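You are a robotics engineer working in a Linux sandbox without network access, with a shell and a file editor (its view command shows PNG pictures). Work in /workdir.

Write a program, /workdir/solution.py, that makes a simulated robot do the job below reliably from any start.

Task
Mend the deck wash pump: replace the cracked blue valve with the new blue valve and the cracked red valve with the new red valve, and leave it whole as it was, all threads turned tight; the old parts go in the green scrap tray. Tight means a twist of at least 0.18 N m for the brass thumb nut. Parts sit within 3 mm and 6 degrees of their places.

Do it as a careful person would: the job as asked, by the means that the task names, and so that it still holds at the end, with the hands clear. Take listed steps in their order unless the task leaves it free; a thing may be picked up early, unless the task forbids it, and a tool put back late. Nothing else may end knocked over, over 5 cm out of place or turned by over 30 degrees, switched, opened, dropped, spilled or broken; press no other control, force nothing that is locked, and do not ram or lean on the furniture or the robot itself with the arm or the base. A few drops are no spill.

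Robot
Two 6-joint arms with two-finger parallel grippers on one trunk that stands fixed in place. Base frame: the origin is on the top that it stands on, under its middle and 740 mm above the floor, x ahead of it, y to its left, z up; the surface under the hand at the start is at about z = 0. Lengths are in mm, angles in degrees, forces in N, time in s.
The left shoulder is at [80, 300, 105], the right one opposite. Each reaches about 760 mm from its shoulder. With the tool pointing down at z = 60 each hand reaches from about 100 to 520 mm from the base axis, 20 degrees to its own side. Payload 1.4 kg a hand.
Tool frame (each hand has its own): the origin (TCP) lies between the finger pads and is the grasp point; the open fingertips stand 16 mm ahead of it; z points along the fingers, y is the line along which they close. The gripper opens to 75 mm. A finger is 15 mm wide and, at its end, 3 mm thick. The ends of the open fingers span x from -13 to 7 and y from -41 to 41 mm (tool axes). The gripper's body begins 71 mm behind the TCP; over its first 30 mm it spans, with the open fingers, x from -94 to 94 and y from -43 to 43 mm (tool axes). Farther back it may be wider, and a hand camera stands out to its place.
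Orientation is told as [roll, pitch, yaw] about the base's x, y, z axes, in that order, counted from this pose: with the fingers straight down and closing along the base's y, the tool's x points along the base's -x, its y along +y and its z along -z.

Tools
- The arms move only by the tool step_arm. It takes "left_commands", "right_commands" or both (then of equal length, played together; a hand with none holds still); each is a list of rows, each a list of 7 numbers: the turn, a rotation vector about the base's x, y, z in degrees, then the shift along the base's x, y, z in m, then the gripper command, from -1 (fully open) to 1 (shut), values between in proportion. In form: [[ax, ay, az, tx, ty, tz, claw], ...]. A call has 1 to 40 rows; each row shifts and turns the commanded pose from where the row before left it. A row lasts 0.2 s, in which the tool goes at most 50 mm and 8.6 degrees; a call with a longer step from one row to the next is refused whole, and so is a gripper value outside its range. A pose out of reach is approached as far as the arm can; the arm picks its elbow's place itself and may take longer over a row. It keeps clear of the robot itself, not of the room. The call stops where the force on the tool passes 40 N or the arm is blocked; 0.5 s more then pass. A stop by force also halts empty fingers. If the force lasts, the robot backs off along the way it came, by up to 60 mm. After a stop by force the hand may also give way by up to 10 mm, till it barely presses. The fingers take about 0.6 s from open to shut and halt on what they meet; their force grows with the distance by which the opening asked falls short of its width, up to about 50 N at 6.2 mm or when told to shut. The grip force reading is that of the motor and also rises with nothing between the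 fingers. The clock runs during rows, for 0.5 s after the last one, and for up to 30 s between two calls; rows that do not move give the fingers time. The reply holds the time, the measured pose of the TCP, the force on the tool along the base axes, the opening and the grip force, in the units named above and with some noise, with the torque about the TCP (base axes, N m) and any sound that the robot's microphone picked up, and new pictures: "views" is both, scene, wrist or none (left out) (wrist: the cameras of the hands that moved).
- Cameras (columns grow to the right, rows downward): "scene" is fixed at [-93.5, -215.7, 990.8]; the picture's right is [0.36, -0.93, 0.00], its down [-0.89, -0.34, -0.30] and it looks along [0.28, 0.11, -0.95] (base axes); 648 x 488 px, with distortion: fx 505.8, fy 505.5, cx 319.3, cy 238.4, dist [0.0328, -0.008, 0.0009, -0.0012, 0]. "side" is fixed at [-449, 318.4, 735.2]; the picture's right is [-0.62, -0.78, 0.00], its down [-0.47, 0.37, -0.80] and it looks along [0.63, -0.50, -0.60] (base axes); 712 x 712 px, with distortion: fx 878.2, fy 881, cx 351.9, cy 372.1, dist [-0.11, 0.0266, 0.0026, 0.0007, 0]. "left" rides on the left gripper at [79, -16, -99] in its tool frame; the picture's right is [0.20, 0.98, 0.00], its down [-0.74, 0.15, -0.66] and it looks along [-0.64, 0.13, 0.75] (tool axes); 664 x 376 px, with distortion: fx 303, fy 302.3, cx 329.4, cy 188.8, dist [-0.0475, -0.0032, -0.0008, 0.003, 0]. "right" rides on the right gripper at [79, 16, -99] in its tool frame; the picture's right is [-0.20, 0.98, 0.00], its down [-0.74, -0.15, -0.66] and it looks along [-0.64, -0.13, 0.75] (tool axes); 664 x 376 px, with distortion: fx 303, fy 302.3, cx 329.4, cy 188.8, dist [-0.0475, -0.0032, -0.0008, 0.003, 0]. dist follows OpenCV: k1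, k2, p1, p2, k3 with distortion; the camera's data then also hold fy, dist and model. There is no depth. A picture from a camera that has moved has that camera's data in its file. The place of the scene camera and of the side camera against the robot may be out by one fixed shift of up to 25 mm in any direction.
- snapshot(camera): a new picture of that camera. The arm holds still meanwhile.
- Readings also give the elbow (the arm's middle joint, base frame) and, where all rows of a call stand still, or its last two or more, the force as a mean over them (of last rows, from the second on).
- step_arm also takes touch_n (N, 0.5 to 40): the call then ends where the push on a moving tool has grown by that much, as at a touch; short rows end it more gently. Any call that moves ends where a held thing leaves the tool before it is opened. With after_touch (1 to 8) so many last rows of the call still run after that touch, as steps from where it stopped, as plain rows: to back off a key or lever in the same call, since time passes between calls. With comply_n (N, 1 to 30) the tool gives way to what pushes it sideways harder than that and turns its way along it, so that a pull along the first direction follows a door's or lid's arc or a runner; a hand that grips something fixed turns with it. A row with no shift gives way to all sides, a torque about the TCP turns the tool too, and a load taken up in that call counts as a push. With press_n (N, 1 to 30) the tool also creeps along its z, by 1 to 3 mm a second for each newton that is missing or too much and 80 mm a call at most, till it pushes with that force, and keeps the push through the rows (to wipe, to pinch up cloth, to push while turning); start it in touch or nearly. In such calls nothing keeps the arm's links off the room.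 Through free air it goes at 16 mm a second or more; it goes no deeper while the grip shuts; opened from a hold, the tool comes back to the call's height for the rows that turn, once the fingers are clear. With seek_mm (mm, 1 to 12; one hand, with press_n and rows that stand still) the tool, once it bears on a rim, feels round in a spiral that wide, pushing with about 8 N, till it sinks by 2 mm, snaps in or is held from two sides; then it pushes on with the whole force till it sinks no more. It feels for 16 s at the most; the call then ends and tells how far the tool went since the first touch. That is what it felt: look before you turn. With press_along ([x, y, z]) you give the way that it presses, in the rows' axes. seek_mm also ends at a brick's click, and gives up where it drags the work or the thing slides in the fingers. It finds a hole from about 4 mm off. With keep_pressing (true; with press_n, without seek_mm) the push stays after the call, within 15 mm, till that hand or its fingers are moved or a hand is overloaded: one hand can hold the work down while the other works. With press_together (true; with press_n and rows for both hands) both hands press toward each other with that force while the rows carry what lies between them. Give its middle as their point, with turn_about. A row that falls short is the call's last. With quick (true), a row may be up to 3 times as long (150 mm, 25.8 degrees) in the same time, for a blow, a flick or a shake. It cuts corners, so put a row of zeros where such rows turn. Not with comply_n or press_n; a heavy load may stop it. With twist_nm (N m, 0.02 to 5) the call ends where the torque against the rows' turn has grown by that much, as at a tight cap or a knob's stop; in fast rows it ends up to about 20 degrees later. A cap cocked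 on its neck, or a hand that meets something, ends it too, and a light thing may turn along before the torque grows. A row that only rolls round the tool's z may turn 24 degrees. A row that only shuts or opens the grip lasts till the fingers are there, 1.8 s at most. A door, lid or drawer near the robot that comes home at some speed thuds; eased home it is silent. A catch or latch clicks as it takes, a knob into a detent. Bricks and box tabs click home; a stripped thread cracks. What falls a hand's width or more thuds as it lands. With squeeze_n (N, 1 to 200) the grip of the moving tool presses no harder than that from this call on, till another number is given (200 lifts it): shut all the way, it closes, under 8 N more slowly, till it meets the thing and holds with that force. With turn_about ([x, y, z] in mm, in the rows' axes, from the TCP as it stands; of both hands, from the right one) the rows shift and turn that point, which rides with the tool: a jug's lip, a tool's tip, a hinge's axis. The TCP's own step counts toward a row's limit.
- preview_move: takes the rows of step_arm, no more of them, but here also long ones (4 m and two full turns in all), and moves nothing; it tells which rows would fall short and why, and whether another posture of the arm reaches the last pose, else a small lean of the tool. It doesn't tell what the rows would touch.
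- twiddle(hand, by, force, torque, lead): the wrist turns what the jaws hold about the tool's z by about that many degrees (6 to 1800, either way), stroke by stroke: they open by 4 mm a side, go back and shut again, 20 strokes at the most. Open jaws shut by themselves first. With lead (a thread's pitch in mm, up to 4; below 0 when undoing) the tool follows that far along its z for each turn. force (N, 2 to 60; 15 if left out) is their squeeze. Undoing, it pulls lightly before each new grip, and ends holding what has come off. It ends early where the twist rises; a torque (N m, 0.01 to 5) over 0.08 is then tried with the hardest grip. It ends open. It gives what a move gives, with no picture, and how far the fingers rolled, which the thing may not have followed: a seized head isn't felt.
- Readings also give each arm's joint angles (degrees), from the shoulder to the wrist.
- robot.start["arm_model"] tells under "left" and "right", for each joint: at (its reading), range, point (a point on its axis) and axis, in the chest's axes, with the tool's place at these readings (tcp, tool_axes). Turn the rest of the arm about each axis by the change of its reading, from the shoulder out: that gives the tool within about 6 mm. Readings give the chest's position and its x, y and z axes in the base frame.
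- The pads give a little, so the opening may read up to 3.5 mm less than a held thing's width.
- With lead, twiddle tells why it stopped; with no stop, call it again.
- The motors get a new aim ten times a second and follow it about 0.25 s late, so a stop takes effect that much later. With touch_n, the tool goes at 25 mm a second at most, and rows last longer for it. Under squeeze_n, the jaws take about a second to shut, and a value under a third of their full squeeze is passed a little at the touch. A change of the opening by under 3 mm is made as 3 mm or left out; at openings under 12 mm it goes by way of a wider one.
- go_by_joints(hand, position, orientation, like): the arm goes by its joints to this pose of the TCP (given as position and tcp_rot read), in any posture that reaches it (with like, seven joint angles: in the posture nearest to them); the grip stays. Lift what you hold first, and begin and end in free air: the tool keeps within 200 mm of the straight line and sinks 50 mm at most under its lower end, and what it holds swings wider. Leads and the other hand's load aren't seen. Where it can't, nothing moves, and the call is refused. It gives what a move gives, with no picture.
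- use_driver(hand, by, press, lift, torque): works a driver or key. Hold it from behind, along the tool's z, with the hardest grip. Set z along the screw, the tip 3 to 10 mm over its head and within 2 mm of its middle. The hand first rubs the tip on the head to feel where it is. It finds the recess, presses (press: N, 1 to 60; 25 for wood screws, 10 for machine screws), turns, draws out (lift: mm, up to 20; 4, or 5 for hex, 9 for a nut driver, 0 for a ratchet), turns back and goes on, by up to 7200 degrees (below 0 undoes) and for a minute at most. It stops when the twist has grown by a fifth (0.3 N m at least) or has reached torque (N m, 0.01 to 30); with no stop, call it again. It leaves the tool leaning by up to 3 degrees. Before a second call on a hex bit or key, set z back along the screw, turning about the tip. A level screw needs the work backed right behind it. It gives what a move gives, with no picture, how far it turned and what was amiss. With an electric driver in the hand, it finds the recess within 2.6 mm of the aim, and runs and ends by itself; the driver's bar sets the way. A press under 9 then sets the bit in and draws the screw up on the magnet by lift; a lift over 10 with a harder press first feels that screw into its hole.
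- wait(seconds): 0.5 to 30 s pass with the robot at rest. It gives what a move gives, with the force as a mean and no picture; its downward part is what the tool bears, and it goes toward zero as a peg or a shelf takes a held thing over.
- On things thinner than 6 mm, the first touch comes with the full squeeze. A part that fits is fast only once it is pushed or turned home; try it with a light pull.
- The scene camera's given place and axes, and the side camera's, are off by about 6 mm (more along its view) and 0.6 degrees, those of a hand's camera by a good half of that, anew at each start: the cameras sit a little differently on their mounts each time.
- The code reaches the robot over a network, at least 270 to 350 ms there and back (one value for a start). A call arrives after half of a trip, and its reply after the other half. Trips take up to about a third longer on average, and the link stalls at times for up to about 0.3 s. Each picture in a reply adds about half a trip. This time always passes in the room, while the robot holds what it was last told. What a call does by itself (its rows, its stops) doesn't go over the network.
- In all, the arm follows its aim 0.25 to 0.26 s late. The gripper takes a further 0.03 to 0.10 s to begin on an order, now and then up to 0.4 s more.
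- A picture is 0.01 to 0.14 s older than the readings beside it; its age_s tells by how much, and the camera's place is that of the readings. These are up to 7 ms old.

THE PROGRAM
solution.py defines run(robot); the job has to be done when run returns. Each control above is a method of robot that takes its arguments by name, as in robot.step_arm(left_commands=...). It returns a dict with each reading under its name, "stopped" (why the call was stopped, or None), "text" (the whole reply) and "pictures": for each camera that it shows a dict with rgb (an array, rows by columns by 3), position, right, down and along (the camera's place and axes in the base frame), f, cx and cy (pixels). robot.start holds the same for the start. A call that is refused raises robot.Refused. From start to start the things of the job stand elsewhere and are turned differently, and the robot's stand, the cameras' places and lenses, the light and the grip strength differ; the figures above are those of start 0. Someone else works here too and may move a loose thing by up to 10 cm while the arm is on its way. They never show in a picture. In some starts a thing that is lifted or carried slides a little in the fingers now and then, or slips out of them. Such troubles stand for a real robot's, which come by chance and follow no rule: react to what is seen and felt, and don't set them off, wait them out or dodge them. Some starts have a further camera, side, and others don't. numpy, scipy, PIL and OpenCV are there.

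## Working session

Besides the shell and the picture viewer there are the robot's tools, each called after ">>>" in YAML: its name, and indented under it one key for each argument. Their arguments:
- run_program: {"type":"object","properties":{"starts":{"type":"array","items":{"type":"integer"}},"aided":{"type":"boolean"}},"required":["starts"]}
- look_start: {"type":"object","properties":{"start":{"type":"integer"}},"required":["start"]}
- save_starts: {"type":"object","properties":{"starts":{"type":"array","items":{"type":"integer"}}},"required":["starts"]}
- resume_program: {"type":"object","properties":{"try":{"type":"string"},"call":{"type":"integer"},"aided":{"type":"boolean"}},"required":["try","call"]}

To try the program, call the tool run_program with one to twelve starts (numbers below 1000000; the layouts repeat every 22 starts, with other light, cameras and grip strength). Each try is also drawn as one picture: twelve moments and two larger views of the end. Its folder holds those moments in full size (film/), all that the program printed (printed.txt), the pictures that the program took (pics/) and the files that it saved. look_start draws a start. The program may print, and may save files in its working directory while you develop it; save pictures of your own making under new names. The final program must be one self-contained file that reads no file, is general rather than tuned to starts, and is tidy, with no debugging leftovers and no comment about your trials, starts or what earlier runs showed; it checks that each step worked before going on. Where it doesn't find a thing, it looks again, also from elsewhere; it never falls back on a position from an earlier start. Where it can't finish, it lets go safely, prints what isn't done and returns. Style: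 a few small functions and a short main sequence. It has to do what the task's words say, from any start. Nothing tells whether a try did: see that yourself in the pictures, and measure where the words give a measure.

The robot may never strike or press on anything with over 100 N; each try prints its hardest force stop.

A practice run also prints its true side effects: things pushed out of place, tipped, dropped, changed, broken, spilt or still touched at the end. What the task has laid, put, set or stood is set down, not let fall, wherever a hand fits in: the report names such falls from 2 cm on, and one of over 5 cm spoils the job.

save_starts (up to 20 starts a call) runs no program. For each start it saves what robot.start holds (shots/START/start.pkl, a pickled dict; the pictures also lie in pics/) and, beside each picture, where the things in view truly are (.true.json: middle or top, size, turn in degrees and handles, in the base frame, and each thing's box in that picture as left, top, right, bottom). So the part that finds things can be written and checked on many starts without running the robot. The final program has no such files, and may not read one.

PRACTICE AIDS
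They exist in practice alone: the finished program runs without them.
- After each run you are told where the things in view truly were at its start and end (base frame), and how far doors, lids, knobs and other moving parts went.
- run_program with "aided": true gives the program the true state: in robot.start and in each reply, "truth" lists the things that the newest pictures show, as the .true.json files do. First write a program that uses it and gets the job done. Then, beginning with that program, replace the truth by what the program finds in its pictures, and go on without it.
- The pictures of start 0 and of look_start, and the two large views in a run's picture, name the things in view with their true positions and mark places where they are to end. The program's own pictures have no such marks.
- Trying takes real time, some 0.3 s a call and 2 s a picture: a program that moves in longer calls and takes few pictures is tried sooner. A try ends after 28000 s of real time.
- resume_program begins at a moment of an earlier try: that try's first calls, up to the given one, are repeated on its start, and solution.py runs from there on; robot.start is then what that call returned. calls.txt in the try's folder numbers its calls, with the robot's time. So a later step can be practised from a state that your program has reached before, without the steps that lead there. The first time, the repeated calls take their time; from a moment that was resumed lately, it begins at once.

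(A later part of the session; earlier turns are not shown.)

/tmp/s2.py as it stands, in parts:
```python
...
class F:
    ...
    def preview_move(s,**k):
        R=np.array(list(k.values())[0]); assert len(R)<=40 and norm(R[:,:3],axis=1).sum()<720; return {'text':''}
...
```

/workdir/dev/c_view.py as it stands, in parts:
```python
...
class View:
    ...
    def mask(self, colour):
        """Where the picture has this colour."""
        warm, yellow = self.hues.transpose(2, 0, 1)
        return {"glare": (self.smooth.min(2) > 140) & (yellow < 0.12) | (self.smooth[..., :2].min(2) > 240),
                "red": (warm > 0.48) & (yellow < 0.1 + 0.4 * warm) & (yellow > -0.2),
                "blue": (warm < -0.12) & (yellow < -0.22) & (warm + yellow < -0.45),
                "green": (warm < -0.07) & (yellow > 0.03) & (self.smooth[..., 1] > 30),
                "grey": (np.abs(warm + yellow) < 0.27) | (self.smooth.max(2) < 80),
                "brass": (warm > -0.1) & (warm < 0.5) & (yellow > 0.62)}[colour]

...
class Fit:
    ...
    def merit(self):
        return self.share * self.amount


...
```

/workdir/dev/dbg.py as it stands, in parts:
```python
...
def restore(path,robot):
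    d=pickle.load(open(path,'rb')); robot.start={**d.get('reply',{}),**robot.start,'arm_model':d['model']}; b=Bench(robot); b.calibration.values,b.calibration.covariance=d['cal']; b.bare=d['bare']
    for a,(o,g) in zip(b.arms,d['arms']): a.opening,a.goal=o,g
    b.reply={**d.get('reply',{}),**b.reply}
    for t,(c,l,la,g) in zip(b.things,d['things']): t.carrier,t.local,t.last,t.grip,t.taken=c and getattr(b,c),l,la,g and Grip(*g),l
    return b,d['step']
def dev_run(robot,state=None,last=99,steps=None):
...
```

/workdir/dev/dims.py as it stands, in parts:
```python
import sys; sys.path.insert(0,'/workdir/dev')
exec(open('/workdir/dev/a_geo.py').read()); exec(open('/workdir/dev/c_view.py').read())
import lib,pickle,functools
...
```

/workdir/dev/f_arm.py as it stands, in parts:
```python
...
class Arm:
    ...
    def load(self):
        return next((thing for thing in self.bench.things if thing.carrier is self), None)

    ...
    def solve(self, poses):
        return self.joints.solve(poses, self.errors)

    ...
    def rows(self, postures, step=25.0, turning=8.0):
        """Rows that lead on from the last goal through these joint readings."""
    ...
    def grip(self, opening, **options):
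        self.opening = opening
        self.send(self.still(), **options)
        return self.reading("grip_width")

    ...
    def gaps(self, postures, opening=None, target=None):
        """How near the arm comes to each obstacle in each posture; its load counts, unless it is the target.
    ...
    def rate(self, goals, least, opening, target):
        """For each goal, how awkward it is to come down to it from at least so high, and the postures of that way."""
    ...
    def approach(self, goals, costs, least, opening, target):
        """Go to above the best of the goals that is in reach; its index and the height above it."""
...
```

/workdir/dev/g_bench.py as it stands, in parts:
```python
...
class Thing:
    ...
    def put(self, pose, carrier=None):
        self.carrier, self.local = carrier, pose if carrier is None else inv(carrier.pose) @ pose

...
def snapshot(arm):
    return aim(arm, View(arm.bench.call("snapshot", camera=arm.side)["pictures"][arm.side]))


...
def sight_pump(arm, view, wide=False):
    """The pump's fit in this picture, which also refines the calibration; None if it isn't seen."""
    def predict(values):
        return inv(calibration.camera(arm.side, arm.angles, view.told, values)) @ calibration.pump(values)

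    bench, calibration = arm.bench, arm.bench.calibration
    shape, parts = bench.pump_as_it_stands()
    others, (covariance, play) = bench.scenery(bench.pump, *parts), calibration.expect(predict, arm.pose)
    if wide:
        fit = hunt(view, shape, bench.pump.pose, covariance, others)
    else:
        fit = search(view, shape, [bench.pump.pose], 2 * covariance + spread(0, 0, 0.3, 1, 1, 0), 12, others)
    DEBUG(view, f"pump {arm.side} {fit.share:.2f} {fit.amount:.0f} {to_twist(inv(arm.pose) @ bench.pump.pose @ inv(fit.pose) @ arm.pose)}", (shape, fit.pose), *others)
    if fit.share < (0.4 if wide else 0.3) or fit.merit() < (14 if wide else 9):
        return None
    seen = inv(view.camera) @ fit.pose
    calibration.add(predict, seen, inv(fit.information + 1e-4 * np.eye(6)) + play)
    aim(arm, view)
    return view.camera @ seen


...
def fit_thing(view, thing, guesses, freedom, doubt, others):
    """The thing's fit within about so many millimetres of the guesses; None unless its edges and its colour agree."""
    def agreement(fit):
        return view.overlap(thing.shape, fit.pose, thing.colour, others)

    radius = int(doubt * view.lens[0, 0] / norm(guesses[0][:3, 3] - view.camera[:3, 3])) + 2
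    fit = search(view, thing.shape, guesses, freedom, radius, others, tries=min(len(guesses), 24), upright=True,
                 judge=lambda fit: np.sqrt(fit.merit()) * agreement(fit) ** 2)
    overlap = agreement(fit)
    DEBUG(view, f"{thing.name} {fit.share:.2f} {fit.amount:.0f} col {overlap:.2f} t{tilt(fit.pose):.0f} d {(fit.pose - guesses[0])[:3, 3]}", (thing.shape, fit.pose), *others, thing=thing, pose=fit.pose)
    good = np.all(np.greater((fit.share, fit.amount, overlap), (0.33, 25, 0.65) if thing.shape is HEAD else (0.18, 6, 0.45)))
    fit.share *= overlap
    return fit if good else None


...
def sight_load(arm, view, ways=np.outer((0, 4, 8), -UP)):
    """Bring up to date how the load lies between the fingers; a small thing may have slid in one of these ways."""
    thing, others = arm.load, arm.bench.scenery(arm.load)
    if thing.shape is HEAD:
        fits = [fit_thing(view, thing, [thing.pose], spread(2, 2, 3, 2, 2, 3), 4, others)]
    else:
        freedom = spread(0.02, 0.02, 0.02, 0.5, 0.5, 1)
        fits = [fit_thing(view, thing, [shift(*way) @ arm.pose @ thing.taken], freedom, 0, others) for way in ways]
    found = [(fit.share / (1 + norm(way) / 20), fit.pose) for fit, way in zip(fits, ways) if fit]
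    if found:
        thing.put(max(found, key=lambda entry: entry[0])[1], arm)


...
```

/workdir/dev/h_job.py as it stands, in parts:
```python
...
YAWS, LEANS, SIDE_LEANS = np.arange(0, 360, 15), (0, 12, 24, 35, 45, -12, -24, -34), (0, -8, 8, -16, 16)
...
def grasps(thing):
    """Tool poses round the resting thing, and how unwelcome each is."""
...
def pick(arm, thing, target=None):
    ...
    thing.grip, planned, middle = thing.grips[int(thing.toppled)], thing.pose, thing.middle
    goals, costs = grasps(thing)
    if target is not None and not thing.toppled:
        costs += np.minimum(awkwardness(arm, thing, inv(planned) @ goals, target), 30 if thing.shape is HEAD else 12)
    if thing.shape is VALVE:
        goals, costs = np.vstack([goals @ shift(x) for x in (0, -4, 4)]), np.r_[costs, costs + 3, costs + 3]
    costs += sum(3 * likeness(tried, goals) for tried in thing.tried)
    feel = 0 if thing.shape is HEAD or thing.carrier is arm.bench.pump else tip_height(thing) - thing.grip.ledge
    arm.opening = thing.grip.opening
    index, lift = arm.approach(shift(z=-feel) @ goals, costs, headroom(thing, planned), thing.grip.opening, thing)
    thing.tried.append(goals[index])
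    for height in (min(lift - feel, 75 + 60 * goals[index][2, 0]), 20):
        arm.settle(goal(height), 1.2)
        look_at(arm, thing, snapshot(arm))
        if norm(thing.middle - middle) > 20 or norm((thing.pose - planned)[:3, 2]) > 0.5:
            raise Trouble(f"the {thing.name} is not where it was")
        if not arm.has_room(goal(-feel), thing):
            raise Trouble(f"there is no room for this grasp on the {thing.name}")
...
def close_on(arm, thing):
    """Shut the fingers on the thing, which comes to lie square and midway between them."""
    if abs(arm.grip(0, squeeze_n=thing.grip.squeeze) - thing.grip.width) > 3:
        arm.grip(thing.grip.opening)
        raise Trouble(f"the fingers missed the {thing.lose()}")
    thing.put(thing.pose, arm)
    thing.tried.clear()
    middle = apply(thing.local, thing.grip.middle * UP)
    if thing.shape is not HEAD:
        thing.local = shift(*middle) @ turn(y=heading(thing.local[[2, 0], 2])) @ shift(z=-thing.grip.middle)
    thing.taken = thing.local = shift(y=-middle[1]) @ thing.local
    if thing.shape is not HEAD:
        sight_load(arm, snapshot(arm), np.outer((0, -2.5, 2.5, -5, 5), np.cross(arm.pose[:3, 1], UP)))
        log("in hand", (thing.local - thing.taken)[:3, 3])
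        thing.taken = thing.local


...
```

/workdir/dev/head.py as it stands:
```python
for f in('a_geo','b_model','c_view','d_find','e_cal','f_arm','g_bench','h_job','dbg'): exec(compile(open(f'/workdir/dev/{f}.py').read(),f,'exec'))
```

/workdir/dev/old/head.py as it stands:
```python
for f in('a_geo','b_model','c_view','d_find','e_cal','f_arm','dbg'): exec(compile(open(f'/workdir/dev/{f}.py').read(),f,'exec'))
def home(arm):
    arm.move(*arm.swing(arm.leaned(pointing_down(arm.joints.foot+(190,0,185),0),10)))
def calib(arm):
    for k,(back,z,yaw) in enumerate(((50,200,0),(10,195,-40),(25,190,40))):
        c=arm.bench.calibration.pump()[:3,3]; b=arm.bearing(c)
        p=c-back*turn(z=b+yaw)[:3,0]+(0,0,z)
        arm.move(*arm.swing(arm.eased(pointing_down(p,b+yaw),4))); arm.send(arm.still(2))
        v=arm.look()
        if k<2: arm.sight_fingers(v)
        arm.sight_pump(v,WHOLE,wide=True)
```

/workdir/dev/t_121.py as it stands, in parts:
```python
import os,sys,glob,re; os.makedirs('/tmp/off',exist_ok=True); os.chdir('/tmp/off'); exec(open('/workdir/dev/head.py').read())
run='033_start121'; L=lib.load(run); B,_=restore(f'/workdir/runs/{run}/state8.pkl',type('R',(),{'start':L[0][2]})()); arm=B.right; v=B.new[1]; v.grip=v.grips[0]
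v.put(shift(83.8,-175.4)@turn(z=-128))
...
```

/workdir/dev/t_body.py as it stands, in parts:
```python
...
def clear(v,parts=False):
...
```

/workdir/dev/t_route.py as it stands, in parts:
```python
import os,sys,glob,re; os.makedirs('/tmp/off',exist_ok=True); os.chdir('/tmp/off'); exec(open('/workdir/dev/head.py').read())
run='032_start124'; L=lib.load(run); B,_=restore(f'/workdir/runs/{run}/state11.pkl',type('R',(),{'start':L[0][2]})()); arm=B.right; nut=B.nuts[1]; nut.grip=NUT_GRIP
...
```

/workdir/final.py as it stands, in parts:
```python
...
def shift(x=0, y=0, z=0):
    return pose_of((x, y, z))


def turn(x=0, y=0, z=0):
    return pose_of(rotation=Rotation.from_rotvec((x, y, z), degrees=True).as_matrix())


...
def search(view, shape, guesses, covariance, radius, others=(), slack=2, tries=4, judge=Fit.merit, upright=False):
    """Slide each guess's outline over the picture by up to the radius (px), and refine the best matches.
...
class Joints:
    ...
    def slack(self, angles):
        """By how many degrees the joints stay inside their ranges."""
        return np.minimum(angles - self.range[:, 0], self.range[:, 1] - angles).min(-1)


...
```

```bash
cd /workdir; cat > /tmp/p.py <<'EOF'
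import sys; sys.path.insert(0,'dev'); from sub import sub
sub('dev/c_view.py',('''"glare": (self.smooth.min(2) > 140) & (yellow < 0.12) | (self.smooth[..., :2].min(2) > 240),''',
'''"glare": (pale > 140) & (yellow < 0.12) | (pale > 80) & (yellow < -0.17) | (self.smooth[..., :2].min(2) > 240),'''),
('''        warm, yellow = self.hues.transpose(2, 0, 1)
''','''        (warm, yellow), pale = self.hues.transpose(2, 0, 1), self.smooth.min(2)
'''))
sub('dev/g_bench.py',
('if fit.share < (0.4 if wide else 0.3) or fit.merit() < (14 if wide else 9):','if fit.share < (0.4 if wide else 0.3) or fit.share * fit.merit() < (6 if wide else 2.8):'),
('(0.18, 6, 0.45)','(0.18, 6, 0.42)'),
('(1 + norm(way) / 20)','(1 + norm(way) / 15)'))
sub('dev/h_job.py',
('''    thing.put(thing.pose, arm)
    thing.tried.clear()
''','''    may_shift = thing.shape is VALVE and thing.carrier is None
    thing.put(thing.pose, arm)
    thing.tried.clear()
'''),
('''    if thing.shape is not HEAD:
        sight_load(arm, snapshot(arm), np.outer''','''    if may_shift:
        sight_load(arm, snapshot(arm), np.outer'''))
EOF
python /tmp/p.py
cat > dev/x_121.py <<'EOF'
def x_run(robot):
    b,_=restore('/workdir/runs/033_start121/state8.pkl',robot); arm=b.right; v=b.new[1]; v.grip=v.grips[0]; v.put(shift(83.8,-175.4)@turn(z=-128))
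    global LEANS,SIDE_LEANS
    LEANS=(0,12,24,35,45,55,-12,-24,-34,-45); SIDE_LEANS=(0,-8,8,-16,16,-24,24)
    G,c=grasps(v); G=shift(z=-2.5)@G; out=[]
    Q=arm.solve(G); Q2=arm.solve(shift(z=30)@G); ok=(arm.joints.slack(Q)>1)&(arm.joints.slack(Q2)>1); G,Q,Q2=G[ok],Q[ok],Q2[ok]
    g=arm.gaps(Q,19,v); ok=(g[:,1:-10].min(1)>-3)&(g[:,-10:].min(1)>-4); log(len(G),ok.sum())
    for T,a,a2,gg in zip(G[ok],Q[ok],Q2[ok],g[ok]):
        goal=arm.goal; rows=arm.rows(np.vstack([np.r_[a[0],arm.TUCKED[1:5],a[5]],a2,(a+a2)/2,a]),999,999); arm.goal=goal
        try: t=robot.preview_move(right_commands=rows)['text']
        except robot.Refused as e: continue
        out.append((T,a,a2,gg,t))
    pickle.dump((b.reply['arm_model'],out),open('prev.pkl','wb')); print(len(out),sum('fall short' in o[-1] for o in out))
EOF
cat > solution.py <<'EOF'
exec(open('/workdir/dev/head.py').read())
exec(open('/workdir/dev/x_121.py').read())
def run(robot):
    x_run(robot)
EOF
grep KEEP runs/033_start121/out.txt | tail -1
```

```text
KEEP 8 at call 260 t 600.0 real 1011 cpu 78
```

>>> resume_program:
  try: "033_start121"
  call: 260

```text
start 121: the program ran to its end; ended at 659 s after 146 calls; force stops 0; side effects: none; picture: runs/034_start121/film.png
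truly, at the start (base frame, mm): deck wash pump middle [156.0, -46.0, 65.0], turned -103.0 degrees; new blue valve middle [49.0, -79.0, 13.0], turned -100.0 degrees; new red valve middle [87.0, -175.0, 13.0], turned -128.0 degrees; black pump head middle [158.0, -47.0, 120.0], turned -103.0 degrees; brass thumb nut middle [171.0, 10.0, 130.0], turned -103.0 degrees; brass thumb nut middle [146.0, -103.0, 130.0], turned -103.0 degrees; green scrap tray top [221.0, -246.0, 4.0], turned 77.0 degrees; green scrap tray middle [221.0, -246.0, 13.0], turned -103.0 degrees; brown plug middle [342.0, -523.0, 7.0], turned 0.0 degrees; purple plug middle [256.0, -523.0, 7.0], turned 0.0 degrees; orange plug middle [299.0, -547.0, 7.0], turned 0.0 degrees; pump leaflet middle [503.0, 7.0, 133.0], turned -98.0 degrees; grey plug middle [213.0, -547.0, 7.0], turned 0.0 degrees
truly, at the end (base frame, mm): deck wash pump middle [155.0, -46.0, 65.0], turned -104.0 degrees; new blue valve middle [163.0, -24.0, 103.0], turned 8.0 degrees; new red valve middle [87.0, -175.0, 13.0], turned -128.0 degrees; black pump head middle [279.0, 189.0, 20.0], turned -29.0 degrees; brass thumb nut middle [280.0, 49.0, 8.0], turned -27.0 degrees; brass thumb nut middle [342.0, -269.0, 8.0], turned -110.0 degrees; cracked blue valve middle [219.0, -261.0, 17.0], turned -105.0 degrees; cracked red valve middle [230.0, -218.0, 17.0], turned -105.0 degrees; green scrap tray top [221.0, -246.0, 4.0], turned 77.0 degrees; green scrap tray middle [221.0, -246.0, 13.0], turned -103.0 degrees; purple plug middle [256.0, -523.0, 7.0], turned 0.0 degrees; brown plug middle [342.0, -523.0, 7.0], turned 0.0 degrees; grey plug middle [213.0, -547.0, 7.0], turned 0.0 degrees; pump leaflet middle [503.0, 7.0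, 133.0], turned -98.0 degrees; orange plug middle [299.0, -547.0, 7.0], turned 0.0 degrees
146 105
```

```bash
cd /workdir; cat runs/034_start121/out.txt | head -3; cat > dev/t_121b.py <<'EOF'
import os,sys,glob,re; os.makedirs('/tmp/off',exist_ok=True); os.chdir('/tmp/off'); exec(open('/workdir/dev/head.py').read())
model,out=pickle.load(open('/workdir/runs/034_start121/prev.pkl','rb'))
for T,a,a2,g,t in out:
    if 'fall short' not in t: print('OK',np.degrees(np.arcsin(-T[2,:2])).round(),a.round(),'stand',g[-10:].round()[[2,7]] ,'others',g[1:-10].min().round(),g[1:-10].argmin(),len(g))
print(Counter(re.sub(r'[\d.]+ mm.*','',t[28:]) for *_,t in out if 'fall short' in t).most_common(6))
EOF
python dev/t_121b.py
```

```text
1055 146
OK [ 24. -15.] [ 58. -15. 141.  71.  63. -92.] stand [74. 80.] others 11.0 7 45
OK [ 24. -22.] [ 53. -10. 138.  71.  60. -85.] stand [71. 77.] others 5.0 7 45
OK [ 24. -22.] [ 58.  -6. 136.  75.  63. -96.] stand [65. 71.] others -0.0 7 45
OK [ 35. -13.] [  47.  -12.  141.   74.   56. -108.] stand [85. 90.] others 17.0 22 45
OK [ 35. -19.] [  44.   -9.  140.   74.   53. -100.] stand [83. 87.] others 12.0 1 45
OK [-24.   7.] [ 35.  -7. 143.  65.  72.  52.] stand [100. 107.] others 13.0 11 45
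OK [-24.  15.] [ 33.  -5. 143.  68.  72.  62.] stand [82. 88.] others 8.0 11 45
OK [-24.  15.] [ 40.   0. 138.  69.  75.  55.] stand [83. 91.] others 10.0 1 45
OK [-24. -22.] [ 31.  -4. 143.  62.  60.   8.] stand [127. 133.] others 2.0 11 45
OK [-24. -22.] [ 38.   2. 138.  65.  63.  -0.] stand [116. 122.] others 3.0 1 45
OK [-24.  22.] [ 28.  -3. 143.  70.  70.  70.] stand [90. 96.] others 2.0 11 45
OK [-24.  22.] [ 36.   3. 138.  71.  74.  63.] stand [70. 77.] others 2.0 11 45
OK [-24.  22.] [ 43.   7. 133.  73.  78.  56.] stand [67. 74.] others -2.0 1 45
OK [-34.  -0.] [ 32.   3. 140.  66.  67.  33.] stand [122. 126.] others -2.0 11 45
OK [-34.  -7.] [ 34.   5. 138.  66.  66.  22.] stand [122. 126.] others -1.0 11 45
OK [-34.   7.] [ 30.   2. 141.  66.  67.  43.] stand [109. 116.] others -2.0 11 45
OK [-34.   7.] [ 37.   7. 136.  69.  70.  36.] stand [110. 116.] others 0.0 11 45
OK [-34. -13.] [ 28.   2. 142.  64.  61.  18.] stand [133. 136.] others -2.0 11 45
OK [-34.  13.] [ 26.   3. 142.  68.  66.  52.] stand [ 96. 102.] others -1.0 11 45
OK [-34.  13.] [ 34.   8. 136.  70.  70.  45.] stand [ 93. 100.] others -2.0 11 45
OK [-34. -20.] [ 30.   7. 139.  66.  59.   6.] stand [129. 134.] others 1.0 11 45
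OK [-34. -20.] [ 38.  12. 133.  70.  63.  -1.] stand [117. 122.] others 3.0 1 45
OK [-34.  20.] [ 22.   4. 144.  69.  65.  59.] stand [103. 113.] others -1.0 11 45
OK [-34.  20.] [ 30.  10. 137.  71.  69.  53.] stand [84. 95.] others -2.0 11 45
OK [-34.  20.] [ 38.  14. 132.  74.  73.  47.] stand [79. 86.] others -2.0 1 45
OK [-45.  -0.] [ 20.   9. 143.  65.  59.  31.] stand [135. 140.] others -2.0 11 45
OK [-45.  -0.] [ 28.  15. 137.  69.  63.  26.] stand [124. 127.] others -2.0 11 45
OK [-45.  -0.] [ 37.  19. 130.  72.  67.  20.] stand [112. 116.] others -0.0 11 45
OK [-45.  -6.] [ 23.  12. 141.  66.  59.  23.] stand [135. 138.] others 0.0 11 45
OK [-45.  -6.] [ 32.  17. 134.  70.  63.  17.] stand [122. 126.] others -2.0 12 45
OK [-45.  -6.] [ 40.  21. 128.  74.  67.  12.] stand [109. 114.] others -2.0 1 45
OK [-45.   6.] [ 25.  14. 139.  68.  62.  34.] stand [119. 125.] others 0.0 11 45
OK [-45.   6.] [ 34.  18. 132.  72.  66.  29.] stand [113. 121.] others -1.0 11 45
OK [-45. -11.] [ 26.  15. 137.  68.  59.  14.] stand [132. 136.] others 1.0 11 45
OK [-45. -11.] [ 35.  20. 131.  72.  63.   8.] stand [119. 123.] others 3.0 12 45
OK [-45.  11.] [ 21.  13. 141.  68.  61.  41.] stand [112. 117.] others 2.0 11 45
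OK [-45.  11.] [ 30.  18. 134.  72.  65.  36.] stand [104. 110.] others 0.0 11 45
OK [-45. -17.] [ 29.  19. 134.  71.  59.   4.] stand [128. 133.] others 3.0 21 45
OK [-45. -17.] [ 38.  23. 128.  75.  63.  -1.] stand [116. 121.] others 1.0 1 45
OK [-45.  17.] [ 16.  13. 143.  68.  60.  47.] stand [117. 129.] others -1.0 11 45
OK [-45.  17.] [ 26.  19. 136.  72.  64.  42.] stand [103. 115.] others -1.0 11 45
[(" row 2, 3, 4 (row 2: the arm would meet the robot's body; short by ", 66), (" row 3, 4 (row 3: the arm would meet the robot's body; short by ", 26), (" row 4 (row 4: the arm would meet the robot's body; short by ", 6), (' row 2 (row 2: joint 4 at its end (1 is at the shoulder); short by ', 4), (' row 2, 3, 4 (row 2: joint 4 at its end (1 is at the shoulder); short by ', 2), (" row 2 (row 2: the arm would meet the robot's body; short by ", 1)]
```

```bash
cd /workdir; cat > dev/t_121b.py <<'EOF'
import os,sys,glob,re; os.makedirs('/tmp/off',exist_ok=True); os.chdir('/tmp/off'); exec(open('/workdir/dev/head.py').read())
model,out=pickle.load(open('/workdir/runs/034_start121/prev.pkl','rb'))
run='033_start121'; L=lib.load(run); B,_=restore(f'/workdir/runs/{run}/state8.pkl',type('R',(),{'start':L[0][2]})()); arm=B.right; v=B.new[1]; v.grip=v.grips[0]; v.put(shift(83.8,-175.4)@turn(z=-128))
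T=np.array([o[0] for o in out]); cost,lines=arm.rate(T,30,19,v)
ok=np.array(['fall short' not in o[-1] for o in out]); body=np.array(['body' in o[-1] for o in out])
G=np.array([arm.gaps(np.array([o[2],(o[1]+o[2])/2,o[1]]),19,v) for o in out])
print('ok  told',np.sort(G[ok][:,:,-2].min(1)).round(0)); print('bad told',np.sort(G[body][:,:,-2].min(1)).round(0))
print('ok  true',np.sort(G[ok][:,:,-7].min(1)).round(0))
for k in np.flatnonzero(ok&np.isfinite(cost)): print(np.degrees(np.arcsin(-T[k][2,:2])).round(),out[k][1].round(),'cost',cost[k].round(1),G[k,:,-2].round(),G[k,:,-7].round())
print('bad costs',np.sort(cost[body]).round()[:40])
EOF
python dev/t_121b.py; ls cases | head -20
```

```text
ok  told [1. 1. 1. 1. 2. 2. 2. 2. 2. 3. 3. 3. 3. 3. 3. 3. 3. 3. 3. 3. 4. 4. 4. 4. 4. 4. 4. 5. 5. 5. 5. 5. 6. 6. 6. 7. 7. 7. 7. 8. 8.]
bad told [-4. -4. -4. -4. -4. -3. -3. -3. -3. -3. -3. -3. -3. -3. -3. -3. -3. -3. -3. -3. -3. -3. -3. -3. -3. -3. -3. -3. -3. -2. -2. -2. -2. -2. -2. -2. -2. -2. -2. -2. -2. -2. -2. -2. -2. -2. -1. -1. -1.
 -1. -1. -1. -1. -1. -1. -1. -1. -1. -1. -1. -1. -0. -0. -0. -0. -0. -0. -0. -0. -0. -0. -0. -0. -0. -0. -0. -0. -0. -0.  0.  0.  0.  0.  1.  1.  1.  1.  1.  1.  1.  1.  2.  2.  2.  2.  2.  2.  2.
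  3.]
ok  true [-4. -3. -3. -2. -2. -2. -2. -2. -2. -2. -1. -1. -1. -1. -1. -1. -1. -1. -1. -0. -0.  0.  1.  1.  1.  1.  1.  1.  1.  1.  1.  2.  2.  2.  2.  2.  2.  2.  3.  3.  3.]
[ 24. -15.] [ 58. -15. 141.  71.  63. -92.] cost 38.1 [1. 2. 2.] [1. 1. 1.]
[ 24. -22.] [ 53. -10. 138.  71.  60. -85.] cost 42.2 [1. 2. 2.] [1. 1. 1.]
[ 35. -13.] [  47.  -12.  141.   74.   56. -108.] cost 34.6 [3. 4. 4.] [1. 2. 1.]
[ 35. -19.] [  44.   -9.  140.   74.   53. -100.] cost 37.9 [4. 5. 4.] [1. 1. 1.]
[-24.  15.] [ 33.  -5. 143.  68.  72.  62.] cost 34.1 [4. 5. 5.] [2. 2. 1.]
[-24.  15.] [ 40.   0. 138.  69.  75.  55.] cost 34.7 [4. 4. 4.] [2. 3. 2.]
[-24.  22.] [ 36.   3. 138.  71.  74.  63.] cost 38.0 [5. 5. 5.] [2. 3. 2.]
[-34.   7.] [ 37.   7. 136.  69.  70.  36.] cost 43.7 [3. 4. 3.] [1. 1. 1.]
bad costs [35. 36. 37. 37. 38. 40. 44. 44. 45. 46. 46. inf inf inf inf inf inf inf inf inf inf inf inf inf inf inf inf inf inf inf inf inf inf inf inf inf inf inf inf inf]
023_start15.pkl
023_start19.pkl
023_start46.pkl
023_start50.pkl
023_start55.pkl
023_start57.pkl
023_start65.pkl
023_start8.pkl
g_023_start15.pkl
g_023_start19.pkl
g_023_start46.pkl
g_023_start50.pkl
g_023_start55.pkl
g_023_start57.pkl
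g_023_start65.pkl
g_023_start8.pkl
level.dat
old
prev.dat
prev3.dat
```

```bash
cd /workdir; cat > /tmp/p.py <<'EOF'
import sys; sys.path.insert(0,'dev'); from sub import sub
sub('dev/h_job.py',('''    arm.opening = thing.grip.opening
    index, lift = arm.approach(shift(z=-feel)''','''    arm.grip(thing.grip.opening)
    index, lift = arm.approach(shift(z=-feel)'''))
EOF
python /tmp/p.py; cat > solution.py <<'EOF'
exec(open('/workdir/dev/head.py').read())
def run(robot):
    dev_run(robot,state='/workdir/runs/033_start121/state8.pkl',last=9)
EOF
```

```text
(no output)
```

>>> resume_program:
  try: "033_start121"
  call: 260
  aided: true

```text
start 121: the program ran to its end; ended at 720 s after 45 calls; force stops 0; side effects: none; picture: runs/035_start121/film.png
truly, at the start (base frame, mm): deck wash pump middle [156.0, -46.0, 65.0], turned -103.0 degrees; new blue valve middle [49.0, -79.0, 13.0], turned -100.0 degrees; new red valve middle [87.0, -175.0, 13.0], turned -128.0 degrees; black pump head middle [158.0, -47.0, 120.0], turned -103.0 degrees; brass thumb nut middle [171.0, 10.0, 130.0], turned -103.0 degrees; brass thumb nut middle [146.0, -103.0, 130.0], turned -103.0 degrees; green scrap tray top [221.0, -246.0, 4.0], turned 77.0 degrees; green scrap tray middle [221.0, -246.0, 13.0], turned -103.0 degrees; brown plug middle [342.0, -523.0, 7.0], turned 0.0 degrees; purple plug middle [256.0, -523.0, 7.0], turned 0.0 degrees; orange plug middle [299.0, -547.0, 7.0], turned 0.0 degrees; pump leaflet middle [503.0, 7.0, 133.0], turned -98.0 degrees; grey plug middle [213.0, -547.0, 7.0], turned 0.0 degrees
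truly, at the end (base frame, mm): deck wash pump middle [155.0, -46.0, 65.0], turned -104.0 degrees; new blue valve middle [163.0, -24.0, 103.0], turned 8.0 degrees; new red valve middle [152.0, -69.0, 103.0], turned -163.0 degrees; black pump head middle [279.0, 189.0, 20.0], turned -29.0 degrees; brass thumb nut middle [280.0, 49.0, 8.0], turned -27.0 degrees; brass thumb nut middle [342.0, -269.0, 8.0], turned -110.0 degrees; cracked blue valve middle [219.0, -261.0, 17.0], turned -105.0 degrees; cracked red valve middle [230.0, -218.0, 17.0], turned -105.0 degrees; green scrap tray top [221.0, -246.0, 4.0], turned 77.0 degrees; green scrap tray middle [221.0, -246.0, 13.0], turned -103.0 degrees; pump leaflet middle [503.0, 7.0, 133.0], turned -98.0 degrees
done
```

```bash
cd /workdir; cat runs/035_start121/out.txt | grep -vE "step r [0-9] \{'touch_n': 10" | cut -c1-140 | head -50
```

```text
KEEP 8 at call 0 t 600.0 real 2 cpu 1
STEP 8 mount new red valve
  #1 step r 1  t606.3 p[229.4, -221.2, 138.4] F[0.4, -0.6, 0.2] Mz -0.01 w18.9 
  #3 step r 15  t631.8 p[100.2, -181.8, 84.4] F[0.5, -0.5, 0.3] Mz 0.03 w18.9 
[d001 #6] new red valve 0.51 41 col 0.96 t0 d [-8.18  2.97  0.11] true [87.0, -175.0, 13.0] y-128 t0 err [-2.7 -0.4 -1.4]
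TROUBLE there is no room for this grasp on the new red valve
  #7 step r 1  t636.8 p[100.3, -180.6, 84.3] F[-0.1, 0.3, -0.4] Mz -0.01 w41.9 
  #8 step r 5  t638.6 p[100.5, -180.7, 123.4] F[-0.3, -0.4, -1.1] Mz 0.01 w41.9 
  #9 step r 1  t645.0 p[100.1, -180.6, 124.0] F[0.9, 1.0, 0.8] Mz 0.01 w18.9 
  #10 preview 6 short: row 5, 6 (row 5: the arm would meet the robot's body; short by 9.0 mm and 0.0 degrees; another posture of the arm rea
  #12 step r 14  t670.8 p[88.8, -177.2, 77.7] F[0.6, -0.4, 1.2] Mz 0.0 w18.9 
[d002 #14] new red valve 0.44 31 col 0.93 t0 d [-0.79  0.85  1.93] true [87.0, -175.0, 13.0] y-128 t0 err [-3.5  0.5  0.6]
[d003 #17] new red valve 0.47 34 col 0.92 t0 d [-0.06  0.69  1.57] true [87.0, -175.0, 13.0] y-128 t0 err [-3.6  1.1  2.1]
  #20 step r 17 {'touch_n': 6} t681.7 p[85.6, -174.0, 36.2] F[-0.4, 0.3, 0.0] Mz -0.01 w18.9 stopped in row 15 (right hand): TOUCH
level True -1.6230374905103275 [-0.16  1.14  0.48  0.76  0.65  6.47]
  #21 step r 3  t683.2 p[90.9, -173.4, 40.0] F[0.0, -0.3, -0.4] Mz -0.04 w18.9 
[d004 #22] new red valve 0.50 40 col 0.95 t0 d [-1.23  0.46 -0.12] true [86.0, -175.0, 13.0] y-127 t0 err [-3.8  1.6  0.4]
  #23 step r 3 {'touch_n': 8} t685.6 p[88.6, -174.9, 40.0] F[-0.2, -1.1, -0.6] Mz -0.01 w18.9 
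grasp miss [ 0.22 -0.48 -0.2  -1.06 -0.71 -0.51] lean [-24.   7.] lift 40
  #24 step r 1 {'squeeze_n': 30} t686.9 p[87.2, -175.0, 40.9] F[-0.1, -0.8, 3.8] Mz 0.0 w12.7 
[d005 #25] new red valve 0.44 23 col 0.79 t8 d [-1.19  0.43 -0.8 ] true [84.0, -176.0, 14.0] y-126 t7 err [-3.2  1.  -1.2]
[d006 #25] new red valve 0.46 25 col 0.80 t8 d [1.1  0.33 0.25] true [84.0, -176.0, 14.0] y-126 t7 err [-3.4  1.2 -0.2]
[d007 #25] new red valve 0.17 7 col 0.65 t8 d [-1.8  -0.44 -0.33] true [84.0, -176.0, 14.0] y-126 t7 err [-1.4 -0.1 -0.8]
[d008 #25] new red valve 0.26 18 col 0.66 t8 d [ 1.8   1.01 -0.46] true [84.0, -176.0, 14.0] y-126 t7 err [-5.2  2.2 -0.9]
[d009 #25] new red valve 0.07 3 col 0.39 t8 d [ 0.54  0.8  -0.55] true [84.0, -176.0, 14.0] y-126 t7 err [ 3.4  0.9 -1. ]
in hand [0.81 0.4  1.19]
  #26 step r 5  t689.9 p[87.9, -174.5, 76.3] F[0.2, 0.8, -1.1] Mz 0.02 w12.7 
[d010 #27] new red valve 0.43 23 col 0.83 t8 d [ 0.09 -0.12  0.46] true [85.0, -175.0, 49.0] y-126 t7 err [-3.   0.8 -0.2]
[d011 #27] new red valve 0.41 21 col 0.84 t8 d [ 0.31 -0.88  1.01] true [85.0, -175.0, 49.0] y-126 t7 err [-2.8  0.  -3.7]
[d012 #27] new red valve 0.39 20 col 0.81 t8 d [ 0.58 -1.48  1.79] true [85.0, -175.0, 49.0] y-126 t7 err [-2.5 -0.6 -6.9]
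  #29 step r 19  t696.7 p[155.9, -74.0, 159.6] F[-0.3, 0.5, 0.0] Mz -0.07 w12.7 
[d013 #31] pump right 0.58 178 [-0.38 -0.04 -0.09  1.53  0.9  -0.81]
[d014 #31] new red valve 0.37 20 col 0.93 t0 d [-0.07  0.17  0.23] true [153.0, -67.0, 126.0] y-163 t1 err [ 0.5  2.4 -1.7]
[d015 #31] new red valve 0.28 15 col 0.94 t0 d [ 0.03 -0.15  0.07] true [153.0, -67.0, 126.0] y-163 t1 err [ 0.6  2.1 -5.9]
[d016 #31] new red valve 0.27 17 col 0.84 t0 d [-0.38  0.51 -0.05] true [153.0, -67.0, 126.0] y-163 t1 err [  0.2   2.8 -10. ]
line up new red valve [ 0.19  0.08 -0.21 -0.99  1.45  8.85]
[d017 #33] pump right 0.59 187 [-0.19 -0.05 -0.11  0.8   0.58 -0.58]
[d018 #33] new red valve 0.25 16 col 0.89 t0 d [ 1.07  0.44 -0.07] true [152.0, -69.0, 117.0] y-163 t1 err [ 2.1  3.6 -1.7]
[d019 #33] new red valve 0.21 14 col 0.85 t0 d [ 1.02  1.09 -0.36] true [152.0, -69.0, 117.0] y-163 t1 err [ 2.   4.2 -5.9]
[d020 #33] new red valve 0.17 6 col 0.91 t0 d [ 0.37 -0.67  0.59] true [152.0, -69.0, 117.0] y-163 t1 err [ 1.4  2.4 -9. ]
line up new red valve [ 0.01  0.11 -0.2   0.38  0.88 -0.5 ]
[d021 #37] pump right 0.59 186 [-0.32 -0.08  0.17 -0.53  0.9  -1.24]
[d022 #37] new red valve 0.24 16 col 0.86 t0 d [ 0.23  1.41 -0.53] true [152.0, -69.0, 118.0] y-163 t1 err [ 0.6  5.5 -2.1]
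[d023 #37] new red valve 0.30 17 col 0.92 t0 d [-0.1   0.04 -0.12] true [152.0, -69.0, 118.0] y-163 t1 err [ 0.3  4.1 -5.7]
[d024 #37] new red valve 0.15 7 col 0.87 t0 d [-0.16  0.19 -0.32] true [152.0, -69.0, 118.0] y-163 t1 err [ 0.2  4.2 -9.9]
line up new red valve [ 0.11  0.1  -0.22  0.19  0.26 -3.4 ]
[d025 #40] pump right 0.60 193 [-0.24 -0.08  0.15 -0.25  0.35 -0.87]
[d026 #40] new red valve 0.29 18 col 0.88 t0 d [ 1.03  0.41 -0.05] true [152.0, -69.0, 121.0] y-163 t1 err [ 1.1  5.  -0.9]
[d027 #40] new red valve 0.26 17 col 0.83 t0 d [ 0.85  1.24 -0.59] true [152.0, -69.0, 121.0] y-163 t1 err [ 0.9  5.8 -5.5]
[d028 #40] new red valve 0.29 16 col 0.94 t0 d [ 0.38 -0.55  0.71] true [152.0, -69.0, 121.0] y-163 t1 err [ 0.4  4.  -8.2]
```

```bash
cd /workdir; for f in $(grep -l 'has left the fingers' runs/0[0-3]*/out.txt | grep -vE '0(30|31)_'); do python - "$f" <<'EOF'
import sys,re
L=open(sys.argv[1]).read().split('\n'); step=''; out=[]
for i,l in enumerate(L):
    if l.startswith('STEP'): step=l.split()[1]
    if l.startswith('TROUBLE') and 'has left' in l and not any('DROP' in x for x in L[max(0,i-8):i]):
        p=[re.search(r' p(\[.*?\])',x).group(1) for x in L[max(0,i-4):i] if ' step ' in x]
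        out.append(step+':'+l[12:-21].replace('cracked ','c').replace(' valve','')+(p[-1] if p and 'head' in l else ''))
if out: print(sys.argv[1][5:-8],*out,sep=' | ')
EOF
done; ls -d runs/0[2-3]*_start* | wc -l
```

```text
017_start1 | 8:new blue
017_start3 | 7:cblue
017_start9 | 5:pump head[152.6, -27.9, 191.5]
018_start3 | 5:cblue
020_start13 | 3:new red
023_start50 | 2:thumb nut
029_start50 | 3:thumb nut | 11:thumb nut
029_start57 | 6:new blue | 8:new red
029_start81 | 6:new blue
029_start87 | 11:thumb nut
032_start114 | 2:thumb nut | 3:thumb nut
032_start124 | 4:pump head[142.7, -17.5, 184.1] | 4:pump head[142.0, -17.3, 186.9] | 6:new blue
033_start116 | 3:thumb nut | 11:thumb nut
033_start118 | 3:thumb nut | 10:thumb nut | 10:thumb nut
033_start122 | 5:cblue
033_start124 | 2:thumb nut
033_start125 | 2:thumb nut
033_start128 | 5:cblue
86
```

```bash
cd /workdir; cat dev/build.py dev/top.py; python dev/build.py; wc -l final.py; awk 'length>130' final.py | wc -l; awk 'length>140{print FILENAME":"FNR": "length}' final.py; python -m pyflakes final.py 2>&1 | head; cat dev/a_geo.py
```

```text
import re
out=open('/workdir/dev/top.py').read()
for i,f in enumerate(('a_geo','b_model','c_view','d_find','e_cal','f_arm','g_bench','h_job')):
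    out+=open(f'/workdir/dev/{f}.py').read().strip('\n')+'\n\n\n'
out=re.sub(r'(?m)^ *(DEBUG|log)\(.*\n','',out).rstrip('\n')+'\n'
open('/workdir/final.py','w').write(out); compile(out,'final','exec'); print(out.count('\n'),'lines, longest',max(map(len,out.split('\n'))))
"""Mend the deck wash pump: nuts off, head off, both valves changed, head on, nuts tight.

Things are found by fitting their known shapes to the edges in the hand cameras' pictures. Each sight
of the pump also refines the arms' calibration. Each step checks its result and is taken up again, from
where things then stand, if it has gone wrong.
"""

1706 lines, longest 144
1706 final.py
18
final.py:1516: 144
final.py:1555: 141
python3.13: No module named pyflakes
import contextlib
import functools
import itertools
from collections import Counter, namedtuple

import cv2
import numpy as np
from scipy.optimize import least_squares
from scipy.spatial import ConvexHull
from scipy.spatial.transform import Rotation

# ---------------------------------------------------------------- poses

inv, norm = np.linalg.inv, np.linalg.norm
UP = np.array([0.0, 0.0, 1.0])
TOOL_DOWN = np.diag([-1.0, 1.0, -1.0, 1.0])


def pose_of(position=(0, 0, 0), rotation=np.eye(3)):
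    pose = np.eye(4)
    pose[:3, :3], pose[:3, 3] = rotation, position
    return pose


def shift(x=0, y=0, z=0):
    return pose_of((x, y, z))


def turn(x=0, y=0, z=0):
    return pose_of(rotation=Rotation.from_rotvec((x, y, z), degrees=True).as_matrix())


def from_twist(twist):
    """The pose for a rotation vector (degrees) followed by a shift (mm)."""
    return shift(*twist[3:]) @ turn(*twist[:3])


def to_twist(pose):
    turns = Rotation.from_matrix(pose[..., :3, :3].reshape(-1, 3, 3)).as_rotvec(degrees=True)
    return np.concatenate([turns.reshape(pose[..., :3, 3].shape), pose[..., :3, 3]], -1)


def apply(pose, points):
    return np.asarray(points, float) @ pose[:3, :3].T + pose[:3, 3]


def heading(vector):
    return np.degrees(np.arctan2(vector[1], vector[0]))


def wrap(angle, period=360):
    return (angle + period / 2) % period - period / 2


def yaw_of(pose):
    return heading(pose[:, 1]) - 90


def tilt(pose):
    return np.degrees(np.arccos(np.clip(pose[2, 2], -1, 1)))


def spread(*sigmas):
    return np.diag(np.square(np.array(sigmas, float)))


# ---------------------------------------------------------------- shapes

def prism(half_x, half_y, radius, z0, z1, bevel=0.0):
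    """The corners of an upright box with rounded vertical edges and a bevelled top."""
    steps = 8 if radius > 4 else 5
    angles = np.radians((np.arange(4 * steps) + 0.5) * 90 / steps)
    ring = np.c_[np.cos(angles), np.sin(angles)]
    core = np.sign(ring) * (half_x - radius, half_y - radius)
    levels = [(radius, z0)] + [(radius - bevel * (1 - np.cos(a)), z1 - bevel * (1 - np.sin(a)))
                               for a in np.radians([0, 30, 60, 90] if bevel else [0])]
    return np.vstack([np.c_[core + ring * r, np.full(len(ring), z)] for r, z in levels])


def cylinder(radius, z0, z1, bevel=0.0):
    return prism(radius, radius, radius, z0, z1, bevel)


def hexagon(radius, z0, z1):
    angles = np.radians(np.arange(6) * 60)
    return np.array([(radius * np.cos(a), radius * np.sin(a), z) for a in angles for z in (z0, z1)])


def box(xs, ys, zs):
    return np.array([(x, y, z) for x in xs for y in ys for z in zs], float)


def segment_distance(points, start, end):
    way = end - start
    along = np.clip(((points - start) * way).sum(-1) / (way * way).sum(-1), 0, 1)
    return norm(points - start - along[..., None] * way, axis=-1)


class Shape:
    """Convex solids, with points along their edges and along rings drawn on their level faces."""

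    def __init__(self, solids, rings=(), plain=(), seamless=False):
        self.corners = [np.array(s, float) for s in [*solids, *plain]]
        hulls = [ConvexHull(c) for c in self.corners]
        self.planes = [np.unique(h.equations.round(4), axis=0) for h in hulls]
        edges = [(*h.points[np.delete(h.simplices[i], k)], h.equations[i, :3], h.equations[j, :3], False)
                 for h in hulls[:len(solids)] for i, near in enumerate(h.neighbors) for k, j in enumerate(near)
                 if j > i and h.equations[i, :3] @ h.equations[j, :3] < 0.99999]
        seams = Counter(corner for c in self.corners for corner in set(map(tuple, c)))
        edges = [e for e in edges
                 if not (seamless and e[0][2] == e[1][2] and seams[tuple(e[0])] > 1 and seams[tuple(e[1])] > 1)]
        for x, y, z, radius in rings:
            ring = cylinder(radius, z, z) + (x, y, 0)
            facing = UP if z > 0 else -UP
            edges += [(a, b, facing, facing, True) for a, b in zip(ring[:len(ring) // 2], np.roll(ring[:len(ring) // 2], 1, 0))]
        rows = []
        for a, b, first, second, marked in edges:
            count = int(np.ceil(norm(b - a) / 2))
            sharp = marked or (first @ second < 0.6 and not seamless)
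            rows += [np.r_[a + (b - a) * (i + 0.5) / count, (b - a) / count, first, second, sharp] for i in range(count)]
        self.rows = np.array(rows).reshape(-1, 13)

    def outline(self, eye):
        """The edge points, and their steps along the edge, that face an eye at this place."""
        sight = eye - self.rows[:, :3]
        first, second = ((sight * self.rows[:, k:k + 3]).sum(1) > 0 for k in (6, 9))
        rows = self.rows[(first != second) | (first & (self.rows[:, 12] > 0))]
        return rows[:, :3], rows[:, 3:6]

    def hides(self, points, eye, margin):
        """Which points the solids, grown by the margin, hide from the eye."""
        hidden = np.zeros(len(points), bool)
        for planes in self.planes:
            start = points @ planes[:, :3].T + planes[:, 3] - margin
            rate = (eye - points) @ planes[:, :3].T + 1e-9
            crossing = -start / rate
            enter = np.where(rate < 0, crossing, 0).max(1, initial=0)
            hidden |= enter < np.where(rate > 0, crossing, 1).min(1, initial=1)
        return hidden

    def gaps(self, points, radius=0):
        """For each row of points, or of balls with this radius, about how near it comes to each solid."""
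        gaps = []
        for corners, planes in zip(self.corners, self.planes):
            gap = np.maximum(corners.min(0) - points, points - corners.max(0)).max(-1)
            near = gap < radius + 25
            gap[near] = np.maximum(gap[near], (points[near] @ planes[:, :3].T + planes[:, 3]).max(-1))
            gaps.append(gap.min(-1) - radius)
        return gaps

    def skin(self):
        """Points spread over the solids' surfaces, the closer the nearer they are to the origin."""
        points = []
        for hull in map(ConvexHull, self.corners):
            for a, b, c in hull.points[hull.simplices]:
                count = int(max(norm(b - a), norm(c - a), norm(c - b)) / 5) + 1
                points += [a + ((b - a) * i + (c - a) * j) / count for i in range(count + 1) for j in range(count + 1 - i)]
        points = np.vstack([*self.corners, points])
        cells = np.select([norm(points, axis=1) < 32, norm(points, axis=1) < 75], [5, 10], 20)[:, None]
        return points[np.unique(np.c_[points // cells, cells], axis=0, return_index=True)[1]]
```

```bash
cd /workdir; awk 'length>128{print FNR": "$0}' final.py; python - <<'EOF'
import ast,re
src=open('/workdir/final.py').read(); t=ast.parse(src)
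names=[n.name for n in ast.walk(t) if isinstance(n,(ast.FunctionDef,ast.ClassDef))]+[x.id for n in t.body if isinstance(n,ast.Assign) for g in n.targets for x in ast.walk(g) if isinstance(x,ast.Name)]
print('unused',[n for n in names if len(re.findall(r'\b'+n+r'\b',src))<2])
for f in ast.walk(t):
    if isinstance(f,ast.FunctionDef):
        st={x.id for x in ast.walk(f) if isinstance(x,ast.Name) and isinstance(x.ctx,ast.Store)}|{a.arg for a in f.args.args}; ld={x.id for x in ast.walk(f) if isinstance(x,ast.Name) and isinstance(x.ctx,ast.Load)}
        if st-ld-{'_','self'}: print(f.name,st-ld-{'_','self'})
EOF
```

```text
221:     solids = [box((-94, 10), (-40, 40), (-100, -63)), box((72, 94), (-28, 28), (-120, -96)), cylinder(31, -250, -75) + (-44, 0, 0)]
299:         rows, columns = (k[::int(size ** 2 / 600) + 1] for k in np.nonzero(cv2.dilate(drawn, np.ones((int(size / 2) + 1,) * 2))))
487:         """The tool's true pose at these readings, given six joint offsets, three joints' sag and the miss in the first posture."""
765:         gaps += [segment_distance(told, *ends).min(-1) - radius for *ends, radius in limbs + self.other.limbs(self.other.angles[None])]
778:         return self.joints.slack(postures).min() > 0 and self.gaps(postures, None, target)[:, 1:].min() > -2 and self.previewed(postures)
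965:         faces = [(self.pump, 8.6, (69, 52)), (self.pump, BODY_TOP, (74, 34)), (self.head, 22, (74, 28)), (self.tray, TRAY_FLOOR, (50, 40))]
1077:         rests += [[turn(z=yaw) @ thing.laid(angle) for yaw in (range(0, 360, 20) if angle < 180 else [0])] for angle in thing.tilts]
1082:         yield None, [shift(*thing.last[:2, 3] + offset) @ turn(z=yaw_of(thing.last)) @ pose for offset in offsets for pose in rests[0]], 25
1088:             on_it = bench.bare[near].sum() > 0.2 * near.sum() if half is None else np.all(np.abs(apply(inv(shelf), place)[:2]) < half)
1104:                 found.append((fit.merit() * fit.amount * (1 + 0.1 * (carrier is bench.pump) + 0.1 * as_before), fit.pose, carrier))
1177:     costs = 2 * np.abs(reach - 240) + (norm(TABLE - bench.pump.pose[:3, 3], axis=1) if thing.shape is HEAD else np.abs(TABLE - foot)[:, 1])
1179:     taken = np.any([np.min(shape.gaps(apply(inv(pose), TABLE[:, None] + UP * 10)), 0) < 10 for shape, pose in bench.scenery(thing)], 0)
1252:         hand = TOOL_DOWN @ turn(y=-lean) @ turn(x=side) @ shift(1.7 * (thing.shape is not NUT) + lean / 20, side / 10, 8 - FINGER_END)
1258:                 cost = 20 + 20 * pose[:3, 2] @ poses[-1][:3, 2] + abs(lean) / 20 + (abs(wrap(yaw, 180)) / 3 if lying else -abs(lean) / 6)
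1347:     index, lift = arm.approach(np.array(targets) @ inv(thing.local), costs, headroom(thing, targets[0]), thing.grip.opening, thing)
1367:     rests = [laid for laid in map(thing.laid, {sign * angle for angle in tilts for sign in (-1, 1)}) if tilt(laid @ inv(thing.local)) > 130]
1392:         return awkwardness(arm, thing, np.array([turn(z=yaw) for yaw in yaws_in_place(thing)]) @ inv(thing.local), target).min() < np.inf
1516:         arm.send(arm.still() + stroke(arm, nut, (height + 0.5, height + 0.5 + LEAD), (-SWEEP, SWEEP)) + arm.still(), squeeze_n=NUT_GRIP.squeeze)
1555:         if arm.send(arm.still() + stroke(arm, nut, (height, low), (SWEEP, -SWEEP)) + arm.still(), squeeze_n=NUT_GRIP.squeeze, twist_nm=0.12):
unused ['run']
```

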